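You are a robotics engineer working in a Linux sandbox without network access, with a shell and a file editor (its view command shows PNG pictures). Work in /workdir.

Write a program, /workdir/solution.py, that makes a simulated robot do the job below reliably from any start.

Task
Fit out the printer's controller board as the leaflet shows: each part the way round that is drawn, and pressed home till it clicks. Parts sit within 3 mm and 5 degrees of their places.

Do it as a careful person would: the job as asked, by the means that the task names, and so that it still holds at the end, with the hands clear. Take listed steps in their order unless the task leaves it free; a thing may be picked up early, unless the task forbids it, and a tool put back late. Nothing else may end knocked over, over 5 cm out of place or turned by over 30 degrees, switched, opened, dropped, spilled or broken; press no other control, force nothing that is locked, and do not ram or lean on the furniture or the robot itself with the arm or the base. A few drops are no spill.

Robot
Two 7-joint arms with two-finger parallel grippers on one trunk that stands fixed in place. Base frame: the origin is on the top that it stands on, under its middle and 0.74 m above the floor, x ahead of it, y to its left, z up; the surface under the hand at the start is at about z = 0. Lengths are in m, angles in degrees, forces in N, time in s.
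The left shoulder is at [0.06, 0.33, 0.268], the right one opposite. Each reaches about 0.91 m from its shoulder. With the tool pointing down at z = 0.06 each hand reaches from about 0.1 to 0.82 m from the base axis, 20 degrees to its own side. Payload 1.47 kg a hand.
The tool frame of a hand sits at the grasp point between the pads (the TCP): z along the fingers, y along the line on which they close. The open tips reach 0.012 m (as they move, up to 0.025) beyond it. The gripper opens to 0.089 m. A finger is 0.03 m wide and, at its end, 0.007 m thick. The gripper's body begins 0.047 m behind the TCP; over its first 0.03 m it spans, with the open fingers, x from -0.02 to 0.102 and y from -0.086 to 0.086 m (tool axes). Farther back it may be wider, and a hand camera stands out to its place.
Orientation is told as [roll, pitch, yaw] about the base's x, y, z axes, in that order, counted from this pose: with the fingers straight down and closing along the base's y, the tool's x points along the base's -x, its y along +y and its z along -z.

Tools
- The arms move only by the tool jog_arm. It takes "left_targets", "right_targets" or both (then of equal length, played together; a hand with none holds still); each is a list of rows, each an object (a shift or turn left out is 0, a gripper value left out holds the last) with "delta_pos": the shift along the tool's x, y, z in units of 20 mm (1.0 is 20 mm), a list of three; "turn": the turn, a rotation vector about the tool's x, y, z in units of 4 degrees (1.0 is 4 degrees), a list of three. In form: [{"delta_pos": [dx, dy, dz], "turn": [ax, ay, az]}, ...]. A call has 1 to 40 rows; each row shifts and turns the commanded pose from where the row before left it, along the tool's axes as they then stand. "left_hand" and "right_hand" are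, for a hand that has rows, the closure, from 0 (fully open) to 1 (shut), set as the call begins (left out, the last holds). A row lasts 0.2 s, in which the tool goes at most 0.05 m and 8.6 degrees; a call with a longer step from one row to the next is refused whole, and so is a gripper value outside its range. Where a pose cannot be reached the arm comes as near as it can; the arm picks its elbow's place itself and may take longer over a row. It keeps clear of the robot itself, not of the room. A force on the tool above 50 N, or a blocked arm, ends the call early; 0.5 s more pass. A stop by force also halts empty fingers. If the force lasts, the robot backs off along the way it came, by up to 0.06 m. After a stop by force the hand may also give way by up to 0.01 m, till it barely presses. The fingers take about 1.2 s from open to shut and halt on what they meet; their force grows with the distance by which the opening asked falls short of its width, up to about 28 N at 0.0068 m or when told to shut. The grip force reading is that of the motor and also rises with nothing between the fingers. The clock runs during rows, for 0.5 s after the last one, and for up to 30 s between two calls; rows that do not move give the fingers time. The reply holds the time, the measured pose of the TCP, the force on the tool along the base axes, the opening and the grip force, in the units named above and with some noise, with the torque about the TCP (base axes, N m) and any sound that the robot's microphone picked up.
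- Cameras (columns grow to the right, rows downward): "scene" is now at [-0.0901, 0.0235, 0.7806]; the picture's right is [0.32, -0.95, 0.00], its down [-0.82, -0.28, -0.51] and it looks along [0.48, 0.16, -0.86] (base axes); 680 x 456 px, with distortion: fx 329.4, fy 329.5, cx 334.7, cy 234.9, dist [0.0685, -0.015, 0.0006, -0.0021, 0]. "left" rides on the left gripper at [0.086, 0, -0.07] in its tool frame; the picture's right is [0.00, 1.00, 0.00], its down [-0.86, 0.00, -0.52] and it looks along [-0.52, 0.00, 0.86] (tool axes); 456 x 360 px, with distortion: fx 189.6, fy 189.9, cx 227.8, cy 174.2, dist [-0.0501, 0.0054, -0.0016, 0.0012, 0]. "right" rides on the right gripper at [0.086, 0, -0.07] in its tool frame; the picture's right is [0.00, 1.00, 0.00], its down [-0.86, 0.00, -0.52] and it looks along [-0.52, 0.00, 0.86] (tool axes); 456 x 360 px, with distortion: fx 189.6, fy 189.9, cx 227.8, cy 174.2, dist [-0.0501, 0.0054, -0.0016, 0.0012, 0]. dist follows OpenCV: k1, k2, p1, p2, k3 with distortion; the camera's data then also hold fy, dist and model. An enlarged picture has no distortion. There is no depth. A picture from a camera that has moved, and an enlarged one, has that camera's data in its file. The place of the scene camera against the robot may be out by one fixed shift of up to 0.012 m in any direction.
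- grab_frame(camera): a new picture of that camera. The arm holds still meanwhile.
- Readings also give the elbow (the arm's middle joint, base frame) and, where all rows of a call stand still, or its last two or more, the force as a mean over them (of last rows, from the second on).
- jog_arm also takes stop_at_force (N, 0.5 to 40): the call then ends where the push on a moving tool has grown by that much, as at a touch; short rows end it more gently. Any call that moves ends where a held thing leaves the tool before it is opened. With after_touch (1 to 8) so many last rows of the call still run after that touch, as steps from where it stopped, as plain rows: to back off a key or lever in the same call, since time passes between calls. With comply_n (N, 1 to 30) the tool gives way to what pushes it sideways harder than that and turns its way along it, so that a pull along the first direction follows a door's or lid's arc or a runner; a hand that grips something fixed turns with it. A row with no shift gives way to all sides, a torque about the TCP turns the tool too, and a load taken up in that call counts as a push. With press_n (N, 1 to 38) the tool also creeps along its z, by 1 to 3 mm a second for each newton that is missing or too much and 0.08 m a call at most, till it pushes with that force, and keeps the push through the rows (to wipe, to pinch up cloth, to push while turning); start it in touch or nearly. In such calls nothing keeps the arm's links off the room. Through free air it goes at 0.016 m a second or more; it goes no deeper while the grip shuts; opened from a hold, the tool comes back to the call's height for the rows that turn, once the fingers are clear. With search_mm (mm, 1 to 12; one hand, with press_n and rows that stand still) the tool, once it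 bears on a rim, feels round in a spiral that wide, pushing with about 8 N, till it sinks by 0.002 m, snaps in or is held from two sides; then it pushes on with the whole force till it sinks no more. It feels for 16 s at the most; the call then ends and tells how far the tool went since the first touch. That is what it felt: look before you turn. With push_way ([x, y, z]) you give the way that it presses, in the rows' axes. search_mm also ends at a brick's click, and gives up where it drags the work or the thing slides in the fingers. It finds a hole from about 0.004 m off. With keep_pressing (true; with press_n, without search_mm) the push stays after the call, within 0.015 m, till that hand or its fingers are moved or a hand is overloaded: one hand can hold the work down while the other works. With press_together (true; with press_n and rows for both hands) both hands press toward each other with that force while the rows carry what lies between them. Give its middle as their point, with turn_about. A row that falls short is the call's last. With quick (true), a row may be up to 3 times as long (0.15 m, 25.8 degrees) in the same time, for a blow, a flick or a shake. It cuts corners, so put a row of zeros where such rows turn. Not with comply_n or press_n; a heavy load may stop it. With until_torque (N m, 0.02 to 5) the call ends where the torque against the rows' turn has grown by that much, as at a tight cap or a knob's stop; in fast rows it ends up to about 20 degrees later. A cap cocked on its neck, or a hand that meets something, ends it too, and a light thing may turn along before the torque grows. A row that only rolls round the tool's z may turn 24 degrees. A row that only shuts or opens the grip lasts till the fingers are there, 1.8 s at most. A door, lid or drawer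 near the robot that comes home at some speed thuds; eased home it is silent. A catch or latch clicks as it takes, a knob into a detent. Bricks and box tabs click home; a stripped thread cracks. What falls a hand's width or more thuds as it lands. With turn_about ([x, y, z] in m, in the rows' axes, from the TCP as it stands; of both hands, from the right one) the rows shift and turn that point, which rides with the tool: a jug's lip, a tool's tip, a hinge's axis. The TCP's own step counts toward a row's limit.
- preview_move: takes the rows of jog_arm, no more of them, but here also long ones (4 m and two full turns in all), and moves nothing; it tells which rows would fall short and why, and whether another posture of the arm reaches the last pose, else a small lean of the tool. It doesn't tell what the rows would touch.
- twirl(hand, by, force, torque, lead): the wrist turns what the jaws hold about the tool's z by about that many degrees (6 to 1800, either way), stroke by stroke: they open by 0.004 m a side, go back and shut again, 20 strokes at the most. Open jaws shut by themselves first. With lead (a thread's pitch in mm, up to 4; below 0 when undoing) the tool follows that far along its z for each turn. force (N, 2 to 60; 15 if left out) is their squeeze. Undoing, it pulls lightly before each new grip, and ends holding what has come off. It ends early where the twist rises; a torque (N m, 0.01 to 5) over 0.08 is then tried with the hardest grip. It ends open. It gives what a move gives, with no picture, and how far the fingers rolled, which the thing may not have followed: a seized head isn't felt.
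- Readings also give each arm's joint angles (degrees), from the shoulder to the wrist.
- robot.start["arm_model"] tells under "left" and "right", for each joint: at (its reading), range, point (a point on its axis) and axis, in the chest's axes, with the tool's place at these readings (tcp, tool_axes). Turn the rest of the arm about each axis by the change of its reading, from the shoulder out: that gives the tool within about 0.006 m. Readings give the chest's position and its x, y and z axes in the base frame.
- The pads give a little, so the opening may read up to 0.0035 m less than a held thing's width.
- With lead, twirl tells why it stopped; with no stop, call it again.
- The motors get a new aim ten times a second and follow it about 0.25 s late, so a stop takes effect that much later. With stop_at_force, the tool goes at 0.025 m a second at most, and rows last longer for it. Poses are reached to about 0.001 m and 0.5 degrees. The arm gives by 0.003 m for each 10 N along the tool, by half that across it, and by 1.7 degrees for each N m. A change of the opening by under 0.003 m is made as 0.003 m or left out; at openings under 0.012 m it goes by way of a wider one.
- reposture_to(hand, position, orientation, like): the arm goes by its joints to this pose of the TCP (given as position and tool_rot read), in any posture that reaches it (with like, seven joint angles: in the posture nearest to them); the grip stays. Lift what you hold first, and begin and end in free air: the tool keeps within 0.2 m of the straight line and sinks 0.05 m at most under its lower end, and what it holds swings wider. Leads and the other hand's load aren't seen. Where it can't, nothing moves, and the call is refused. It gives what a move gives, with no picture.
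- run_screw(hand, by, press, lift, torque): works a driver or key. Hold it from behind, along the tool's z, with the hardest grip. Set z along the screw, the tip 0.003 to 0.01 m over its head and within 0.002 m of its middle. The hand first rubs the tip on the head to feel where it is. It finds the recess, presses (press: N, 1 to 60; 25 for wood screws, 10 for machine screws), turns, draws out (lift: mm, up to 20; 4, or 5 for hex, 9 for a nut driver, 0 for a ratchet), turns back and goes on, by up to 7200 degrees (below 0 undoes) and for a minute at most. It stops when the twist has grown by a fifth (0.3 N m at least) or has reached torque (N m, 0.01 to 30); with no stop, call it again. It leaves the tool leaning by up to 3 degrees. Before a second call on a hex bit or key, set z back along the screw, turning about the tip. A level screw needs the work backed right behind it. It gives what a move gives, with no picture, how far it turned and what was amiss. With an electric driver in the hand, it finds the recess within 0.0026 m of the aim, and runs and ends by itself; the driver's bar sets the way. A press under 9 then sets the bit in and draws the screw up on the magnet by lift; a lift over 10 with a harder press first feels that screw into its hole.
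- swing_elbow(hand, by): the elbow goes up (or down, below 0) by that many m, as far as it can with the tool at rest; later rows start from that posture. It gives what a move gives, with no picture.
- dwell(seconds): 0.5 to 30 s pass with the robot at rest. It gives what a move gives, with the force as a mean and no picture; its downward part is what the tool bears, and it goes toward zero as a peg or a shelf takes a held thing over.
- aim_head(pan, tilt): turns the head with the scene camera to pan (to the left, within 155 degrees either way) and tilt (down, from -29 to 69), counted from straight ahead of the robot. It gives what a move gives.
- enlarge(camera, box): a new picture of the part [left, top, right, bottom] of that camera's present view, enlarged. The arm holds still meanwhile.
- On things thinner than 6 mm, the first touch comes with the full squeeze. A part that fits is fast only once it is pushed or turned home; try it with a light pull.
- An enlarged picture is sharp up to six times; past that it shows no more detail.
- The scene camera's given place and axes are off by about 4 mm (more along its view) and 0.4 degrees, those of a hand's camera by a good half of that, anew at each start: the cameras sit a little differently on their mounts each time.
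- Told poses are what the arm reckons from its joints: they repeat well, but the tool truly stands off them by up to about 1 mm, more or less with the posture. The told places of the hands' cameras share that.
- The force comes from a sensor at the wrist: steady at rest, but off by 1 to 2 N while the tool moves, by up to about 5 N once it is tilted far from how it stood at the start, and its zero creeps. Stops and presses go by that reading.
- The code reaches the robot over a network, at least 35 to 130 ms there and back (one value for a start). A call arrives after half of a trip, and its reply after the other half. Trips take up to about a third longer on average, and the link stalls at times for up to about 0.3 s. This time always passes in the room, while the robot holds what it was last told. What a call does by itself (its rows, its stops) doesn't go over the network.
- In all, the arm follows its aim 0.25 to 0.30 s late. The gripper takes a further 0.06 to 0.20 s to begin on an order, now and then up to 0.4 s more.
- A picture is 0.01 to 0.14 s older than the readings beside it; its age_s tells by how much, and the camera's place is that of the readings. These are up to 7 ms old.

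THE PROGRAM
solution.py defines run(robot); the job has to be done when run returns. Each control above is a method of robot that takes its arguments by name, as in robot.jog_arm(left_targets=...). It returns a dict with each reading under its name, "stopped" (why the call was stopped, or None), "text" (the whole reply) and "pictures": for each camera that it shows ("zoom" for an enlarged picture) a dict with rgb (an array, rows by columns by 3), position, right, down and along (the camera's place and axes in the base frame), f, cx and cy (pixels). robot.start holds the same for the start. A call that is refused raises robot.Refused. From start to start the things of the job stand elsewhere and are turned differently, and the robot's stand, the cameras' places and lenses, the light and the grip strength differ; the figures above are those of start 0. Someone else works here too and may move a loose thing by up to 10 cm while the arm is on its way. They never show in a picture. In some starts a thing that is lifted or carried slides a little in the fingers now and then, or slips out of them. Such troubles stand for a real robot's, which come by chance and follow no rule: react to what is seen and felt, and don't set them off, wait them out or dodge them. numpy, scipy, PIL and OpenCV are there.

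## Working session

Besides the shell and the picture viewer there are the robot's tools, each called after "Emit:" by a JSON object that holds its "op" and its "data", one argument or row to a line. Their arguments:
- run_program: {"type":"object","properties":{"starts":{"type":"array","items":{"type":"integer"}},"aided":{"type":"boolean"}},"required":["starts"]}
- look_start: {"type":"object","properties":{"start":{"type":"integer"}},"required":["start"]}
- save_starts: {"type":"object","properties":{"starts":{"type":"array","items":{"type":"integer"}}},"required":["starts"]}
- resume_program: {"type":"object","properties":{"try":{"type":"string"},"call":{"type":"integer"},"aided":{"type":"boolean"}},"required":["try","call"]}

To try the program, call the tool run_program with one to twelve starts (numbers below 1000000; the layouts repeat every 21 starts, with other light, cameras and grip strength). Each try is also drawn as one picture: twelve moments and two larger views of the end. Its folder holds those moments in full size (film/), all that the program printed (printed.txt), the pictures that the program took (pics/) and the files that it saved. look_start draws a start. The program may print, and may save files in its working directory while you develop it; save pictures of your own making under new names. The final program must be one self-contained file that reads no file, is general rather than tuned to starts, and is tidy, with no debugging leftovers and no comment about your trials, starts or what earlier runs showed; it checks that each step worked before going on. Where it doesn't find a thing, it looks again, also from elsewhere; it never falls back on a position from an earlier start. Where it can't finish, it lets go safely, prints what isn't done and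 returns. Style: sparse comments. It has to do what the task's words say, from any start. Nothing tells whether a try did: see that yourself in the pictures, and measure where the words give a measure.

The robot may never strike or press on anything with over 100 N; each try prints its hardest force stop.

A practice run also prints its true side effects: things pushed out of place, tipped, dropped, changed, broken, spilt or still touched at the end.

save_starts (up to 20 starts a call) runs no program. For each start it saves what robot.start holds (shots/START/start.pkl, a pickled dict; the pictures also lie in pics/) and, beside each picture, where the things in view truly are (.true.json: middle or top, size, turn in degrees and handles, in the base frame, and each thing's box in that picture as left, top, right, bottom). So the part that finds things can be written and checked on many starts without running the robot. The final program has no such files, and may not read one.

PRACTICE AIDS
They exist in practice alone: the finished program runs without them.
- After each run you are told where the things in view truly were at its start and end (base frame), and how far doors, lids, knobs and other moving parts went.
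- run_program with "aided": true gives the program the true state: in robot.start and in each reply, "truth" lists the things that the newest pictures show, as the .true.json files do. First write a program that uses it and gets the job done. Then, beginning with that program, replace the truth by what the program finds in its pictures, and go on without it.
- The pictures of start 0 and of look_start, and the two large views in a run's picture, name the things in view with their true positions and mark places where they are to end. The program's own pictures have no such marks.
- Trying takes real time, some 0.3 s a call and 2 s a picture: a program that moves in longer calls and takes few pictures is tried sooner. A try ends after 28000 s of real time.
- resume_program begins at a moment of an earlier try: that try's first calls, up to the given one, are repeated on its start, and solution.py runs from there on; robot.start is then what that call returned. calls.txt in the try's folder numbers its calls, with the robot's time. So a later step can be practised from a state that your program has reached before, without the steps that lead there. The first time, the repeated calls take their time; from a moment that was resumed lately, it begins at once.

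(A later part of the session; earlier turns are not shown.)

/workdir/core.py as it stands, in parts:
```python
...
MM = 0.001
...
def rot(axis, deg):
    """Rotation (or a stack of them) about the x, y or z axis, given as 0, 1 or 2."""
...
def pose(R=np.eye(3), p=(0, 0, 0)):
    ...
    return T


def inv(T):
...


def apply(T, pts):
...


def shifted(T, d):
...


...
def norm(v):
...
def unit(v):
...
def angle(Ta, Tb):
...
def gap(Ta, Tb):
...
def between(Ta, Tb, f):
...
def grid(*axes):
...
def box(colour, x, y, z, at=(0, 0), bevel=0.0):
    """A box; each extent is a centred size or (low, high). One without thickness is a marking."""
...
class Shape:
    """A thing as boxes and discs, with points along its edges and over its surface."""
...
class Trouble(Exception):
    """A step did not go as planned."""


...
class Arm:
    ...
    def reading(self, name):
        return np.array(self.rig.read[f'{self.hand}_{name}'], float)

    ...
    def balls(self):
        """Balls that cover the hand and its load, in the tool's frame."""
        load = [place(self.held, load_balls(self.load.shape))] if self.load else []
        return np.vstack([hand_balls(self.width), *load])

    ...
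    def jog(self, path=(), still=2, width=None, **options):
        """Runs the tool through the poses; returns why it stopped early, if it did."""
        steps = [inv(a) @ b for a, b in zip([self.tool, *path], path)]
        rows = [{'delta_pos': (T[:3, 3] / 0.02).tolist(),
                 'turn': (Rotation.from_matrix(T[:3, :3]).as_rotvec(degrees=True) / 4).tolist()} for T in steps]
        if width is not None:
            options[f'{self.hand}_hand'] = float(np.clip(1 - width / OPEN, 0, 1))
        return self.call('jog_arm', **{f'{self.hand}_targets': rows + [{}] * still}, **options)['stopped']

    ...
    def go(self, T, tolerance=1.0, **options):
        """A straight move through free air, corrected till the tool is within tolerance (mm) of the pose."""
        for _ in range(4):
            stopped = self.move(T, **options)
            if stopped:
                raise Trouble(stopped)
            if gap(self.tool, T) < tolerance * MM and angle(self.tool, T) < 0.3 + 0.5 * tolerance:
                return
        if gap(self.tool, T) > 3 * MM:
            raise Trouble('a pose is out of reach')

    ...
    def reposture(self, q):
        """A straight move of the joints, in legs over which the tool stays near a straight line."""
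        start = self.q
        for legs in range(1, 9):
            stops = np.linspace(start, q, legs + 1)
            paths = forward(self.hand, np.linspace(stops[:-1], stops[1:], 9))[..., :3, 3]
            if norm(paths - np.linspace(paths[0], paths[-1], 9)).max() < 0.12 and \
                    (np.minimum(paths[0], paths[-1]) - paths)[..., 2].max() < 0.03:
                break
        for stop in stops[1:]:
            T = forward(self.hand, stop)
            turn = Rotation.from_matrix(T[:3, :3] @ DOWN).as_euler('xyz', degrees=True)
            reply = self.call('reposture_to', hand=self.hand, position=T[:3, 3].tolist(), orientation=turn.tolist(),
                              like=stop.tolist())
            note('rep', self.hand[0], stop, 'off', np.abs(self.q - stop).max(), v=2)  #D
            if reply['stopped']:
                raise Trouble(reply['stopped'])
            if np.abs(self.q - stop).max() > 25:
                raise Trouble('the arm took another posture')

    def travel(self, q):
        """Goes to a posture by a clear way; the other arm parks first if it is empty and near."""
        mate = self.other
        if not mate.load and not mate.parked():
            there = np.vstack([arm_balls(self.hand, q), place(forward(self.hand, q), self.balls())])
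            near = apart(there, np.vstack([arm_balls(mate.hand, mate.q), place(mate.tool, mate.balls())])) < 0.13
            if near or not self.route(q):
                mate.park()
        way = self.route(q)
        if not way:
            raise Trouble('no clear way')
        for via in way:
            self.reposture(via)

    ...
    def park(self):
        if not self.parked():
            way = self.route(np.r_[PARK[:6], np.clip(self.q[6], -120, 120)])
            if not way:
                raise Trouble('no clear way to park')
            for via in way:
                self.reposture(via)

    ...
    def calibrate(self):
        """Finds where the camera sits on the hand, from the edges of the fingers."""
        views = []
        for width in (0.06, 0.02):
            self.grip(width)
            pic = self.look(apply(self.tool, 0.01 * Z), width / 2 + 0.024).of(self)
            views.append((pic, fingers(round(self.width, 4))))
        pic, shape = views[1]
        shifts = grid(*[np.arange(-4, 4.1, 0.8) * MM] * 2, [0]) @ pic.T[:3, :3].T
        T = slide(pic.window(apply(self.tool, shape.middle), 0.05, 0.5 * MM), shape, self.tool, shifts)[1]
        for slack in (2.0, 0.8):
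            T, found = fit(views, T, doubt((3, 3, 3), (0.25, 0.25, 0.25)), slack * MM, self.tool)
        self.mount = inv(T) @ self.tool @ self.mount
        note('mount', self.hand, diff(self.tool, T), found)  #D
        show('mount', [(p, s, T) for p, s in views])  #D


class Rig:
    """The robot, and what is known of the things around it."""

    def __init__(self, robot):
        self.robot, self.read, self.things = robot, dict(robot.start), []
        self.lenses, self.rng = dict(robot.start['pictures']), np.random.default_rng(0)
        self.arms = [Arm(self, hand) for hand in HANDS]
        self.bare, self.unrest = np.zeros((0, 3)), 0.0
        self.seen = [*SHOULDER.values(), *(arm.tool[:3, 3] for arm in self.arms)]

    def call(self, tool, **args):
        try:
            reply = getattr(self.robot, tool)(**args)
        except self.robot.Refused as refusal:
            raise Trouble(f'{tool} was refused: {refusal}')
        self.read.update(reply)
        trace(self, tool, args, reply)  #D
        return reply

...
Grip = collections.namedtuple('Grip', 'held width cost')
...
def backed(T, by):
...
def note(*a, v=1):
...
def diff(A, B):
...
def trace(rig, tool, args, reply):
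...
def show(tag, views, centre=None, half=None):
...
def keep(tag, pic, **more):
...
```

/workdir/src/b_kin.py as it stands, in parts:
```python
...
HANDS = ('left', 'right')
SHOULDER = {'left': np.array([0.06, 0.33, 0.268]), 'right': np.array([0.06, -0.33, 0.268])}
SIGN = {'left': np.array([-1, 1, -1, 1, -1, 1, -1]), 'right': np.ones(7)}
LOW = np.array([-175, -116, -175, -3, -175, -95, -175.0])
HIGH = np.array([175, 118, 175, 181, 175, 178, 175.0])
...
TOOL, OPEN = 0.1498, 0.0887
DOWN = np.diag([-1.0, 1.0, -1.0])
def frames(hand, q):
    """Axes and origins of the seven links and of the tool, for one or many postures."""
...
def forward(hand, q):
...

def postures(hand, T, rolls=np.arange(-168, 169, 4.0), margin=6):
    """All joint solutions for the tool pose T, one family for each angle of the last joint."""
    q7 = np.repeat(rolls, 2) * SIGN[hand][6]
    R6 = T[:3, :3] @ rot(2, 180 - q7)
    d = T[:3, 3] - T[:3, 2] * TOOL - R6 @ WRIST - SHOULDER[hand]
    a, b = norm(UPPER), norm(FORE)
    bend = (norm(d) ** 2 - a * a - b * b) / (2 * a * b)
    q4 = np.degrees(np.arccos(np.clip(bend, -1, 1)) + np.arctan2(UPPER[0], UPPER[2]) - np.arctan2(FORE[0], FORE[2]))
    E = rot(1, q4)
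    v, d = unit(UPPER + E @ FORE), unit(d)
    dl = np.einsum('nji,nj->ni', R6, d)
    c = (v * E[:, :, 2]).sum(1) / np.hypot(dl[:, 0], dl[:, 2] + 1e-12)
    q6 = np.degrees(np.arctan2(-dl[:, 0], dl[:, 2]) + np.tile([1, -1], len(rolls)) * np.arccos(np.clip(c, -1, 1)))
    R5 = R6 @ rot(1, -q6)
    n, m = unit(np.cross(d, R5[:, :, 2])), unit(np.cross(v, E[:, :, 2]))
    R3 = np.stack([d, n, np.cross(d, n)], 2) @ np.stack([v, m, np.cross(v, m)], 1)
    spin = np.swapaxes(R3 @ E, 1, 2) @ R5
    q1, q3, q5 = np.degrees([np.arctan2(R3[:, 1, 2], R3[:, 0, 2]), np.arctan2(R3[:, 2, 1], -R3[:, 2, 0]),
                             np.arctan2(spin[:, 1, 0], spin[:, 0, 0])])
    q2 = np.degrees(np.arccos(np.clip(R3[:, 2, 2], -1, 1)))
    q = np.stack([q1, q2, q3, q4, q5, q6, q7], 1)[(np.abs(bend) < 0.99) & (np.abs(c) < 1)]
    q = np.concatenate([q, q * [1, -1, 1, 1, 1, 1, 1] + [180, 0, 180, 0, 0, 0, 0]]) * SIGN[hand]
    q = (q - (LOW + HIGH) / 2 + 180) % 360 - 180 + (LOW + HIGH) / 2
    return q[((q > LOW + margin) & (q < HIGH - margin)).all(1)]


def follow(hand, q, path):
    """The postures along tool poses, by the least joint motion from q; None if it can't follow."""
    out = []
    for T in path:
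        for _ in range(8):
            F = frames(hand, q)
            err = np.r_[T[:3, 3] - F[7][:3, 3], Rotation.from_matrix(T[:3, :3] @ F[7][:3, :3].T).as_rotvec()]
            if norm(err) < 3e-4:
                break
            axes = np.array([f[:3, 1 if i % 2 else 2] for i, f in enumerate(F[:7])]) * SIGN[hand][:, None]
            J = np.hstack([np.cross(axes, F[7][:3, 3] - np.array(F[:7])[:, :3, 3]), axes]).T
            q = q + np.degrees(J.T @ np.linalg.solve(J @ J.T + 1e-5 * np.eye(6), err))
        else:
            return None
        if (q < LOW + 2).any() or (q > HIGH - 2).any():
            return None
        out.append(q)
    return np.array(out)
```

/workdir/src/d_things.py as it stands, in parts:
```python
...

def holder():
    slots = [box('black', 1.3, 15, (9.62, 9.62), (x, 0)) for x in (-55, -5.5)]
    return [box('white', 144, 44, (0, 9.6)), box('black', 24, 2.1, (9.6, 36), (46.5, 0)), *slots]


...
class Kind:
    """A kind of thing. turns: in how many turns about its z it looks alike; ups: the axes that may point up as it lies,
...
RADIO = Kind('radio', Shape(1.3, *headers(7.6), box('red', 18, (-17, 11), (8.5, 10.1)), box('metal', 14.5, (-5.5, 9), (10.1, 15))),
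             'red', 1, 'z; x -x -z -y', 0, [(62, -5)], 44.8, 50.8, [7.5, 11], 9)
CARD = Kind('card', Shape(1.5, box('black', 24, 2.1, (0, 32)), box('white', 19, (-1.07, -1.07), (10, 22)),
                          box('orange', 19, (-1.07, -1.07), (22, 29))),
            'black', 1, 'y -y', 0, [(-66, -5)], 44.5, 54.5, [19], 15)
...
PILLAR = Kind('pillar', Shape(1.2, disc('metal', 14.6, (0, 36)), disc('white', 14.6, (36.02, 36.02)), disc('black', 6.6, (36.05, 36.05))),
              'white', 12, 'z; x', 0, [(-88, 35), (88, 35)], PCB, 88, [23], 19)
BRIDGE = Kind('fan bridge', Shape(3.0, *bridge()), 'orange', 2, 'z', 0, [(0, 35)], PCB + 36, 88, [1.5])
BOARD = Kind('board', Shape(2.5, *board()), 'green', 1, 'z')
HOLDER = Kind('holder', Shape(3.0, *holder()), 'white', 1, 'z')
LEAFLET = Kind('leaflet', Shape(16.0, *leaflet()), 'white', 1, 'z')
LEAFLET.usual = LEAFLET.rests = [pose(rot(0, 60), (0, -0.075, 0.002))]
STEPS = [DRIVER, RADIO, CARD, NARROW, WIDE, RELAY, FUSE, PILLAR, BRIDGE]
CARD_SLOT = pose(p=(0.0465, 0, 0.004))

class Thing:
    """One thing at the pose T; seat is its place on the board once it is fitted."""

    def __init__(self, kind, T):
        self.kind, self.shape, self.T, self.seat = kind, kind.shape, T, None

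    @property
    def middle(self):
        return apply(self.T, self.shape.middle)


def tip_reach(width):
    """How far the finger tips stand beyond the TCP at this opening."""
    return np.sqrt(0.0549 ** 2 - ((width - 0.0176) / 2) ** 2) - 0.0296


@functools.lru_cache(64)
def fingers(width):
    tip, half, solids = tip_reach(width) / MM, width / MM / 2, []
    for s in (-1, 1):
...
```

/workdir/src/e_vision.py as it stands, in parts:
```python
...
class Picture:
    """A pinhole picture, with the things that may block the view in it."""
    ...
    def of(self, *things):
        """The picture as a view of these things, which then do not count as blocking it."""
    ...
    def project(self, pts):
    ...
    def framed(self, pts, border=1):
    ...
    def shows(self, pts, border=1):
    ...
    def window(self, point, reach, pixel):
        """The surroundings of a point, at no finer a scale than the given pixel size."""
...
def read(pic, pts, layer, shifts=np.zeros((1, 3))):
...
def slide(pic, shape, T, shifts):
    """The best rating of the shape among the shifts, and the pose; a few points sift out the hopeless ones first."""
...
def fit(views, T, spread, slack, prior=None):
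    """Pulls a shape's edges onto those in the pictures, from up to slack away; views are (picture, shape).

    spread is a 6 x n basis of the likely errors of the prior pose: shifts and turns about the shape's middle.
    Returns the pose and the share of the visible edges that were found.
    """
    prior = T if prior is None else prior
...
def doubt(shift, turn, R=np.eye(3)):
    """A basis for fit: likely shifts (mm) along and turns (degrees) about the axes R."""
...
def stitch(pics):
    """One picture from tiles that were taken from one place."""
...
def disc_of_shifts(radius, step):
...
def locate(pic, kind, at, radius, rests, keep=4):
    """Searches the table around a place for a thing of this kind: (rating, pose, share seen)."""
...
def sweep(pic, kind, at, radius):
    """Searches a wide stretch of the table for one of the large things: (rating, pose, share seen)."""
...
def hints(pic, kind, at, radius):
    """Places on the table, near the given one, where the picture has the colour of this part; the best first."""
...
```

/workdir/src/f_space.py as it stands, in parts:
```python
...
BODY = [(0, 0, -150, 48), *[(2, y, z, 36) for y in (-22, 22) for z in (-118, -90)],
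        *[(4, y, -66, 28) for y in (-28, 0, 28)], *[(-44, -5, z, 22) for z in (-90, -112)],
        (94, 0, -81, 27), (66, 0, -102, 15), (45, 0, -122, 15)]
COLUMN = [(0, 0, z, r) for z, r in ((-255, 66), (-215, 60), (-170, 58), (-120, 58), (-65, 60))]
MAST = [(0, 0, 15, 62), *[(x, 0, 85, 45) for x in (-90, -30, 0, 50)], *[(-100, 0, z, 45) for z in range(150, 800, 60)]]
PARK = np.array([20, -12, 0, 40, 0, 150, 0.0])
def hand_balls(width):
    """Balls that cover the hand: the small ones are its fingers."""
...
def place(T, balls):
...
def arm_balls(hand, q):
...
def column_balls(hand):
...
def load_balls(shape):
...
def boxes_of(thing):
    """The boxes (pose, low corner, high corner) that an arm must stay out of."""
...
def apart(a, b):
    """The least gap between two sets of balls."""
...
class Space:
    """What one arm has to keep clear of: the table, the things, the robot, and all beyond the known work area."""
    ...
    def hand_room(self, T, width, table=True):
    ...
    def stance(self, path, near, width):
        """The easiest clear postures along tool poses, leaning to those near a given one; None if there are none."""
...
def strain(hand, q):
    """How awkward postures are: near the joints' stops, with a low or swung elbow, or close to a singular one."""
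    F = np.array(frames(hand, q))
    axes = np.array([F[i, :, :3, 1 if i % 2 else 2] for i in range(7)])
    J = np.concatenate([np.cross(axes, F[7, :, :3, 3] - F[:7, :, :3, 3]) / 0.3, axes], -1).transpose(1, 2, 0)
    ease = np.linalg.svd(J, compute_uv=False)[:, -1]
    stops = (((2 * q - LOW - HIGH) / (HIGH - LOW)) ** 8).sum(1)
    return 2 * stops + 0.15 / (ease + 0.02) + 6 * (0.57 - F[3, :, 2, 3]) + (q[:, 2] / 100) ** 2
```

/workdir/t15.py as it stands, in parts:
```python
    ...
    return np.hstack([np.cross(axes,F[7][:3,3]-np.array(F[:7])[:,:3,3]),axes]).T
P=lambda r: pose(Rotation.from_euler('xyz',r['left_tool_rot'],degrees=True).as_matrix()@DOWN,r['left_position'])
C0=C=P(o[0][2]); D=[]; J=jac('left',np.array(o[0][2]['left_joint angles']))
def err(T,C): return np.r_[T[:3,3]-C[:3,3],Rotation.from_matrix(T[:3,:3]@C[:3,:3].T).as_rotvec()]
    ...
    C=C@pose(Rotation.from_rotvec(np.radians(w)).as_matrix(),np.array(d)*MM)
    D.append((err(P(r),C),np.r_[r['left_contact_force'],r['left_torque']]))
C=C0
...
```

View /workdir/tmp/a.jpg

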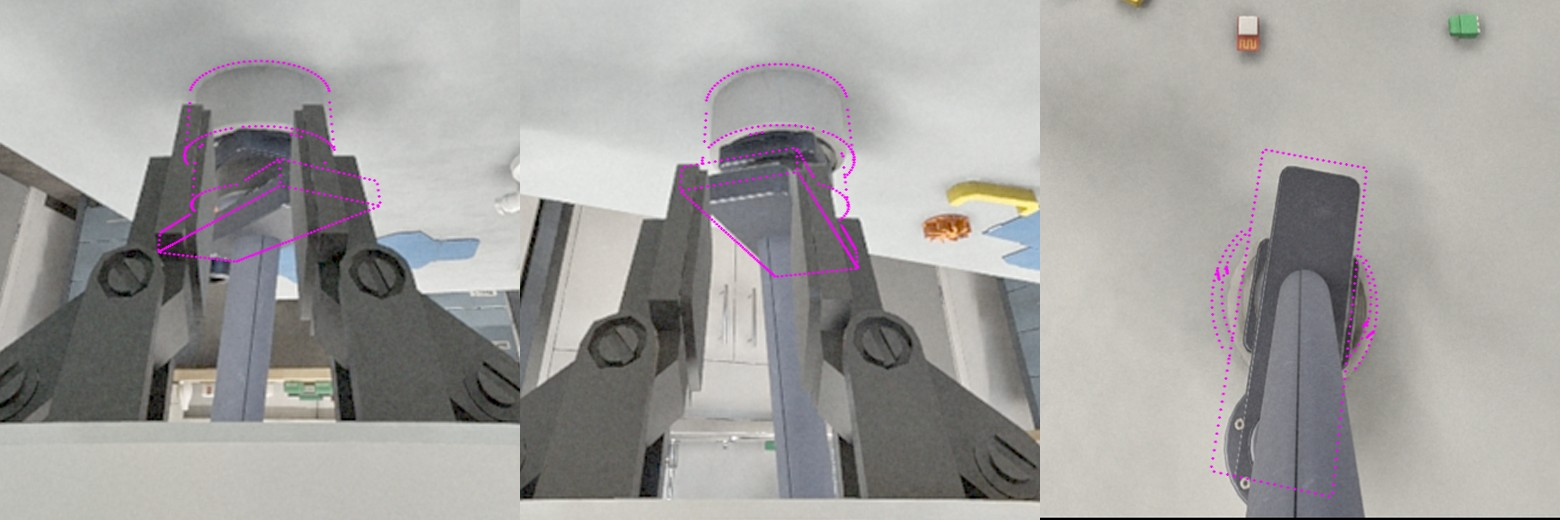

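```bash
cd /workdir
python - <<'E'
import re
def sub(f,a,b,n=1):
    s=open(f).read(); assert a in s,(f,a); open(f,'w').write(s.replace(a,b,n))
# kinematics
sub('src/b_kin.py','''def postures(''','''def jacobian(hand, F):
    """The tool's shift and turn for each joint's turn, given the frames."""
    axes = np.stack([f[..., :3, 1 if i % 2 else 2] * SIGN[hand][i] for i, f in enumerate(F[:7])], -1)
    levers = F[7][..., :3, 3:] - np.stack([f[..., :3, 3] for f in F[:7]], -1)
    return np.concatenate([np.cross(axes, levers, axis=-2), axes], -2)


def postures(''')
sub('src/b_kin.py','''            axes = np.array([f[:3, 1 if i % 2 else 2] for i, f in enumerate(F[:7])]) * SIGN[hand][:, None]
            J = np.hstack([np.cross(axes, F[7][:3, 3] - np.array(F[:7])[:, :3, 3]), axes]).T
''','''            J = jacobian(hand, F)
''')
sub('src/f_space.py','''    F = np.array(frames(hand, q))
    axes = np.array([F[i, :, :3, 1 if i % 2 else 2] for i in range(7)])
    J = np.concatenate([np.cross(axes, F[7, :, :3, 3] - F[:7, :, :3, 3]) / 0.3, axes], -1).transpose(1, 2, 0)
    ease = np.linalg.svd(J, compute_uv=False)[:, -1]
    stops = (((2 * q - LOW - HIGH) / (HIGH - LOW)) ** 8).sum(1)
    return 2 * stops + 0.15 / (ease + 0.02) + 6 * (0.57 - F[3, :, 2, 3]) + (q[:, 2] / 100) ** 2
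''','''    F = frames(hand, q)
    ease = np.linalg.svd(jacobian(hand, F) / np.repeat([0.3, 1], 3)[:, None], compute_uv=False)[..., -1]
    stops = (((2 * q - LOW - HIGH) / (HIGH - LOW)) ** 8).sum(-1)
    return 2 * stops + 0.15 / (ease + 0.02) + 6 * (0.57 - F[3][..., 2, 3]) + (q[..., 2] / 100) ** 2
''')
sub('src/f_space.py','''MAST = [(0, 0, 15, 62), *[(x, 0, 85, 45) for x in (-90, -30, 0, 50)], *[(-100, 0, z, 45) for z in range(150, 800, 60)]]''',
'''MAST = [(0, 0, 22, 60), *[(x, 0, 88, 40) for x in (44, 10, -25, -60, -95)], *[(10 - z / 6, 0, z, 45) for z in range(150, 800, 55)]]''')
# things
sub('src/d_things.py','''def holder():
    slots = [box('black', 1.3, 15, (9.62, 9.62), (x, 0)) for x in (-55, -5.5)]
    return [box('white', 144, 44, (0, 9.6)), box('black', 24, 2.1, (9.6, 36), (46.5, 0)), *slots]
''','''def holder():
    return [box('white', 144, 44, (0, 9.6)), *[box('black', 1.3, 15, (9.62, 9.62), (x, 0)) for x in (-55, -5.5)]]
''')
sub('src/d_things.py','''HOLDER = Kind('holder', Shape(3.0, *holder()), 'white', 1, 'z')
''','''HOLDER = Kind('holder', Shape(3.0, *holder(), box('black', 24, 2.1, (9.6, 36), (46.5, 0))), 'white', 1, 'z')
BARE_HOLDER = Shape(3.0, *holder())
''')
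sub('src/d_things.py','''PCB + 36, 88, [1.5])''','''PCB + 36, 88, [2.2])''')
sub('src/d_things.py','''44.8, 50.8, [7.5, 11], 9)''','''44.8, 50.8, [8, 11], 9)''')
sub('src/d_things.py','''class Thing:
    """One thing at the pose T; seat is its place on the board once it is fitted."""

    def __init__(self, kind, T):
        self.kind, self.shape, self.T, self.seat = kind, kind.shape, T, None
''','''class Thing:
    """One thing at the pose T. It moves with its base, if it has one. A vague one has only been seen from afar."""

    def __init__(self, kind, T, base=None, vague=False):
        self.kind, self.shape = kind, BARE_HOLDER if kind is HOLDER else kind.shape
        self.base, self.vague, self.misses = base, vague, 0
        self.T = T

    @property
    def T(self):
        return self.base.T @ self.own if self.base else self.own

    @T.setter
    def T(self, T):
        self.own = inv(self.base.T) @ T if self.base else T

    def rebase(self, base):
        self.base, self.T = base, self.T
''')
E
cat > src/g_rig.py <<'E'


# ---------------------------------------------------------------- the robot

class Trouble(Exception):
    """A step did not go as planned."""


def camera_pose(data):
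    return pose(Rotation.from_matrix(np.transpose([data['right'], data['down'], data['along']])).as_matrix(), data['position'])


class Arm:
    """One arm with its hand and camera. It is the base of the thing that it holds."""

    def __init__(self, rig, hand):
        self.rig, self.hand, self.holds_at = rig, hand, 0.0
        self.mount = inv(self.T) @ camera_pose(rig.read['pictures'][hand])

    def reading(self, name):
        return np.array(self.rig.read[f'{self.hand}_{name}'], float)

    @property
    def T(self):
        return pose(Rotation.from_euler('xyz', self.reading('tool_rot'), degrees=True).as_matrix() @ DOWN, self.reading('position'))

    @property
    def q(self):
        return self.reading('joint angles')

    @property
    def width(self):
        return float(self.reading('width'))

    @property
    def force(self):
        return self.reading('contact_force')

    @property
    def other(self):
        return next(arm for arm in self.rig.arms if arm is not self)

    @property
    def load(self):
        return next((thing for thing in self.rig.things if thing.base is self), None)

    @property
    def hold(self):
        return Grip(self.load.own, self.holds_at, 0.0)

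    def balls(self):
        """Balls that cover the hand and its load, in the tool's frame."""
        load = [place(self.load.own, load_balls(self.load.shape))] if self.load else []
        return np.vstack([hand_balls(self.width), *load])

    def space(self, *ignored, other=PARK):
        """The room of this arm, without the given things, and with the other arm in the given posture."""
        mate = self.other.hand
        hand = place(forward(mate, other), hand_balls(self.other.width)[::2])
        things = [thing for thing in self.rig.things if thing not in ignored and thing.base not in self.rig.arms]
        return Space(self.hand, things, np.vstack([column_balls(mate), arm_balls(mate, other), hand]), self.rig.area())

    def jog(self, path=(), still=1, width=None, **options):
        """Shifts the aim by the steps from the tool through the poses; returns why it stopped early, if it did."""
        steps = [inv(a) @ b for a, b in zip([self.T, *path], path)]
        rows = [{'delta_pos': (T[:3, 3] / 0.02).tolist(),
                 'turn': (Rotation.from_matrix(T[:3, :3]).as_rotvec(degrees=True) / 4).tolist()} for T in steps]
        if width is not None:
            options[f'{self.hand}_hand'] = float(np.clip(1 - width / OPEN, 0, 1))
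        return self.rig.call('jog_arm', **{f'{self.hand}_targets': rows + [{}] * still}, **options)['stopped']

    def move(self, T, step=0.025, **options):
        n = int(np.clip(np.ceil(max(gap(self.T, T) / step, angle(self.T, T) / 6)), 1, 37))
        return self.jog(between(self.T, T, np.arange(1, n + 1) / n), **options)

    def go(self, T, tolerance=1.5, **options):
        """A straight move through free air, corrected till the tool is within tolerance (mm) of the pose."""
        for _ in range(3):
            stopped = self.move(T, **options)
            if stopped:
                raise Trouble(stopped)
            if gap(self.T, T) < tolerance * MM and angle(self.T, T) < 0.3 + 0.5 * tolerance:
                return
        if gap(self.T, T) > (tolerance + 2) * MM:
            raise Trouble('a pose is out of reach')

    def back_off(self, by, **options):
        self.go(backed(self.T, by), tolerance=6, still=0, **options)

    def grip(self, width):
        self.jog(width=width)

    def bear(self, force, zero):
        """Leans on what the tool touches so that it pushes back straight up with that force, allowing for the arm's give."""
        J, more = jacobian(self.hand, frames(self.hand, self.q)), force * Z - (self.force - zero)
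        give = J @ J[:3].T @ more / 800 + np.r_[more * (0.15, 0.15, 0.3) * MM, 0, 0, 0]
        T = pose(Rotation.from_rotvec(-give[3:]).as_matrix() @ self.T[:3, :3], self.T[:3, 3] - give[:3])
        return self.move(T, step=0.004, still=2)

    def reposture(self, q):
        """A straight move of the joints, in legs over which the tool stays near a straight line."""
        start = self.q
        for legs in range(1, 9):
            stops = np.linspace(start, q, legs + 1)
            paths = forward(self.hand, np.linspace(stops[:-1], stops[1:], 9))[..., :3, 3]
            if norm(paths - np.linspace(paths[0], paths[-1], 9)).max() < 0.12 and \
                    (np.minimum(paths[0], paths[-1]) - paths)[..., 2].max() < 0.03:
                break
        for stop in stops[1:]:
            T = forward(self.hand, stop)
            turn = Rotation.from_matrix(T[:3, :3] @ DOWN).as_euler('xyz', degrees=True)
            reply = self.rig.call('reposture_to', hand=self.hand, position=T[:3, 3].tolist(), orientation=turn.tolist(),
                                  like=stop.tolist())
            note('rep', self.hand[0], stop, 'off', np.abs(self.q - stop).max(), v=2)  #D
            if reply['stopped']:
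                raise Trouble(reply['stopped'])
            if np.abs(self.q - stop).max() > 25:
                raise Trouble('the arm took another posture')

    def travel(self, q):
        """Goes to a posture by a clear way; the other arm parks first if it is empty and in the way."""
        mate, way = self.other, self.route(q)
        if not mate.load and not mate.parked():
            there = np.vstack([arm_balls(self.hand, q), place(forward(self.hand, q), self.balls())])
            if not way or apart(there, np.vstack([arm_balls(mate.hand, mate.q), place(mate.T, mate.balls())])) < 0.13:
                mate.park()
                way = self.route(q)
        if not way:
            raise Trouble('no clear way')
        for via in way:
            self.reposture(via)

    def route(self, q):
        balls = self.balls()
        tips = [[x, 0, 0.012, self.width / 2 + 0.016] for x in (-0.006, 0.006)]
        return self.space(other=self.other.q).route(self.q, q, np.vstack([balls[balls[:, 3] > 0.01], tips]), self.rig.rng)

    def parked(self):
        return np.abs(self.q - PARK)[:6].max() < 15

    def park(self):
        if not self.parked():
            way = self.route(np.r_[PARK[:6], np.clip(self.q[6], -120, 120)])
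            if not way:
                raise Trouble('no clear way to park')
            for via in way:
                self.reposture(via)

    def look(self, point, reach):
        """An enlarged picture of all within reach of a point."""
        lens = self.rig.lenses[self.hand]
        size = np.array(lens['rgb'].shape[1::-1])
        c = apply(inv(self.T @ self.mount), point)
        uv = c[:2] / max(c[2], 0.02)
        half = size * np.clip(reach / max(c[2], 0.02) * lens['f'] / size[1], 1 / 12, 0.49)
        centre = np.clip(uv * (1 + lens['dist'][0] * min(uv @ uv, 2)) * lens['f'] + (lens['cx'], lens['cy']), half, size - half)
        return self.rig.zoom(self.hand, np.r_[centre - half, centre + half])

    def calibrate(self):
        """Finds where the camera sits on the hand, from the edges of the fingers."""
        views = []
        for width in (0.06, 0.02):
            self.jog(still=5, width=width)
            pic = self.look(apply(self.T, 0.01 * Z), width / 2 + 0.024).of(self)
            views.append((pic, fingers(round(self.width, 4))))
        pic, shape = views[1]
        shifts = grid(*[np.arange(-4, 4.1, 0.8) * MM] * 2, [0]) @ pic.T[:3, :3].T
        T = slide(pic.window(apply(self.T, shape.middle), 0.05, 0.5 * MM), shape, self.T, shifts)[1]
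        for slack in (2.0, 0.8):
            T, found = fit(views, T, doubt((3, 3, 3), (0.25, 0.25, 0.25)), slack * MM, self.T)
        self.mount = inv(T) @ self.T @ self.mount
        note('mount', self.hand, diff(self.T, T), found)  #D
        show('mount', [(p, s, T) for p, s in views])  #D


class Rig:
    """The robot, and what is known of the things around it."""

    def __init__(self, robot):
        self.robot, self.read, self.things = robot, dict(robot.start), []
        self.lenses, self.rng = dict(robot.start['pictures']), np.random.default_rng(0)
        self.arms = [Arm(self, hand) for hand in HANDS]
        self.origins = [*SHOULDER.values(), *(arm.T[:3, 3] for arm in self.arms)]
        self.bare, self.unseen = np.zeros((2, 0, 3))
        self.skews, self.clicks, self.unrest = [], 0, 0.0

    def call(self, tool, **args):
        try:
            reply = getattr(self.robot, tool)(**args)
        except self.robot.Refused as refusal:
            raise Trouble(f'{tool} was refused: {refusal}')
        self.read.update(reply)
        trace(self, tool, args, reply)  #D
        self.clicks += any(sound in str(reply.get('heard')) for sound in ('snap', 'click'))
        for arm in self.arms:
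            if arm.load and arm.width < 0.4 * arm.holds_at:
                raise self.lose(arm.load, 'slipped out of the fingers')
        return reply

    def lose(self, thing, how):
        """Forgets where a thing is, so that it is sought around there first; returns the trouble to raise."""
        self.unseen = thing.middle * (1, 1, 0) + disc_of_shifts(0.12, 0.04)
        self.things = [other for other in self.things if thing not in (other, other.base)]
        return Trouble(f'the {thing.kind.name} {how}')

    def all(self, kind):
        return [thing for thing in self.things if thing.kind is kind]

    @property
    def board(self):
        return self.all(BOARD)[0]

    @property
    def skew(self):
        """By how much the head's camera misplaces things on the table."""
        return np.mean(self.skews, 0) if self.skews else np.zeros(3)

    def area(self):
        return self.origins + [thing.middle for thing in self.things if thing.kind is not LEAFLET]

    def zoom(self, camera, box):
        data = self.call('enlarge', camera=camera, box=[int(v) for v in box])['pictures']['zoom']
        T = shifted(camera_pose(data), self.skew)
        blockers = {thing: (thing.shape, thing.T) for thing in self.things if thing.kind is not CARD}
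        balls = [np.array(MAST[:4]) * MM * (1, 1, 1, 0.7)]
        for arm in self.arms:
            blockers[arm] = fingers(round(arm.width, 4)), arm.T
            hand, links = hand_balls(arm.width), arm_balls(arm.hand, arm.q)
            if arm.hand == camera:
                T, hand, links = arm.T @ arm.mount, hand[len(BODY):], links[:12]
            balls += [column_balls(arm.hand), place(arm.T, hand[hand[:, 3] > 0.01]), links]
        return Picture(np.ascontiguousarray(data['rgb']), data['f'], (data['cx'], data['cy']), T, blockers, np.vstack(balls))

    def overview(self, camera):
        """The view of a camera, enlarged three times; of a hand's camera, only what lies beyond the gripper."""
        size = np.array(self.lenses[camera]['rgb'].shape[1::-1])
        tiles = grid(range(3), range(3 if camera == 'scene' else 2)) * size * 0.325
        return stitch([self.zoom(camera, np.r_[corner, corner + size * 0.35]) for corner in tiles])
E
cat > src/h_find.py <<'E'


# ---------------------------------------------------------------- finding things

def missing(rig, kind):
    return kind.count - len(rig.all(kind))


def taken(rig, point, margin):
    """Whether a place on the table lies on or beside a known thing or the robot's feet."""
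    if min(norm((point - foot)[:2]) for foot in (*SHOULDER.values(), np.zeros(3))) < 0.058 + margin:
        return True
    for thing in rig.things:
        for T, lo, hi in boxes_of(thing):
            local = apply(inv(T), point)
            if norm(local - np.clip(local, lo, hi)) < margin:
                return True
    return False


def spot(rig, pic, at, radius, vague=False):
    """Takes note of the missing things that the picture shows within radius of a place."""
    for kind in (LEAFLET, BOARD, BRIDGE, HOLDER):
        if missing(rig, kind) and (vague or kind is not LEAFLET):
            mark, T, _ = sweep(pic, kind, at, radius)
            note('sweep', kind.name, mark, T[:3, 3] * 1000 if T is not None else '')  #D
            if mark > 0.6:
                thing = Thing(kind, T, vague=vague)
                rig.things.append(thing)
                pic.blockers[thing] = kind.shape, T
                if kind is HOLDER and missing(rig, CARD):
                    rig.things.append(Thing(CARD, T @ CARD_SLOT, thing, vague=True))
    finds = []
    for kind in STEPS:
        if missing(rig, kind) and not kind.large:
            places = [p for p in hints(pic, kind, at, radius)[:150] if not taken(rig, p + 0.008 * Z, 0.002)]
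            finds += [(*locate(pic, kind, p, 0.012, kind.usual if vague else kind.rests), kind)
                      for p in places[:50 if kind is PILLAR else missing(rig, kind) + 7]]
    for mark, T, _, kind in sorted(finds, key=lambda find: -find[0]):
        thing = Thing(kind, T, vague=vague)
        if mark > 0.3: note('find', kind.name, mark, thing.middle * 1000, missing(rig, kind), taken(rig, thing.middle, 0.003), v=2)  #D
        if mark > 0.5 and missing(rig, kind) and not taken(rig, thing.middle, 0.003):
            thing.mark = mark  #D
            rig.things.append(thing)


def bare_places(rig, pic):
    """Places amid the parts where the picture shows nothing but the table."""
    spots = grid(np.arange(0.1, 0.62, 0.015), np.arange(-0.4, 0.4, 0.015), [0])
    patch = disc_of_shifts(0.025, 0.005)
    spots = spots[pic.shows(spots) & pic.framed(spots, 60)]
    u, v = np.moveaxis(pic.project(spots[:, None] + patch), -1, 0).astype(int)
    tones = np.log(pic.rgb[v.clip(0, pic.size[1] - 1), u.clip(0, pic.size[0] - 1)] + 5.0)
    tone, even = np.median(tones, 1), np.ptp(tones, axis=1).max(1) < 0.3
    amid = np.min([norm(spots - thing.middle) for thing in rig.things if thing.kind is not LEAFLET], 0)
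    table = np.median(tone[even & (amid < 0.1)], 0)
    return spots[even & (amid < 0.2) & (np.ptp(tone - table, axis=1) < 0.12) & (np.abs(tone - table).max(1) < 0.45)]


def work_places(rig):
    """Places on the table where a part might lie."""
    spots = grid(np.arange(0, 0.95, 0.04), np.arange(-0.9, 0.9, 0.04), [0])
    near = np.min([norm(spots - p * (1, 1, 0)) for p in rig.area()], 0) < 0.18
    return np.array([p for p in spots[near] if not taken(rig, p + 0.005 * Z, 0.015)])


def survey(rig, pan=10, tilt=56):
    """Looks the table over with the head's camera."""
    for arm in rig.arms:
        arm.park()
    rig.call('aim_head', pan=pan, tilt=tilt)
    pic = rig.overview('scene')
    keep('overview', pic)  #D
    spot(rig, pic, np.array([0.4, 0.05, 0]), 0.65, vague=True)
    if rig.all(BOARD):
        rig.bare, places = bare_places(rig, pic), work_places(rig)
        rig.unseen = places[~pic.shows(places[:, None] + 0.015 * np.array([X, Y, -X, -Y]), 10).all(1)]
    return pic


def vantage(rig, point, distance, yaws=np.arange(0, 360, 30)):
    """Brings a hand to where its camera faces the point from that distance; returns the arm, or None if neither can."""
    options = []
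    for arm in rig.arms:
        space, outward = arm.space(), unit(np.cross(point - SHOULDER[arm.hand], Z))
        for lean, yaw in itertools.product((0, 25), yaws):
            R = Rotation.from_rotvec(lean * outward, degrees=True).as_matrix() @ rot(2, yaw) @ DOWN
            T = pose(R, point - R @ apply(arm.mount, distance * Z))
            steep = -(T @ arm.mount)[2, 2]
            qs = space.stance([T], arm.q, OPEN) if steep > 0.6 and space.hand_room(T, OPEN) > 0.03 else None
            if qs is not None:
                options.append((effort(arm, qs[0]) - 3 * steep + rig.unrest * rig.rng.random(), arm, qs[0]))
    if not options:
        return None
    _, arm, q = min(options, key=lambda option: option[0])
    arm.travel(q)
    arm.grip(OPEN)
    return arm


def search(rig, kind):
    """Looks for a missing thing with the hands' cameras: first where the view was blocked or it was lost, then all over."""
    count = missing(rig, kind)
    for _ in range(14):
        if not len(rig.unseen):
            survey(rig, *rig.rng.uniform((-10, 48), (30, 64)))
            rig.unseen = work_places(rig)
        if missing(rig, kind) < count:
            return
        at = rig.unseen[(norm(rig.unseen[:, None] - rig.unseen) < 0.15).sum(1).argmax()]
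        rig.unseen = rig.unseen[norm(rig.unseen - at) > 0.07]
        note('search', kind.name, at * 1000, len(rig.unseen))  #D
        arm = vantage(rig, at, 0.33)
        if arm:
            pic = rig.overview(arm.hand)
            keep('search', pic)  #D
            spot(rig, pic, at, 0.3)
            rig.unseen = rig.unseen[~pic.shows(rig.unseen, 20) | (norm(rig.unseen - at) > 0.25)]
    if missing(rig, kind) == count:
        raise Trouble(f'no {kind.name} is to be seen')
E
grep -n "def shows" -A12 src/e_vision.py | head -3
```

```text
57:    def shows(self, pts, border=1):
58-        keep = self.framed(pts, border)
59-        if len(self.balls):
```

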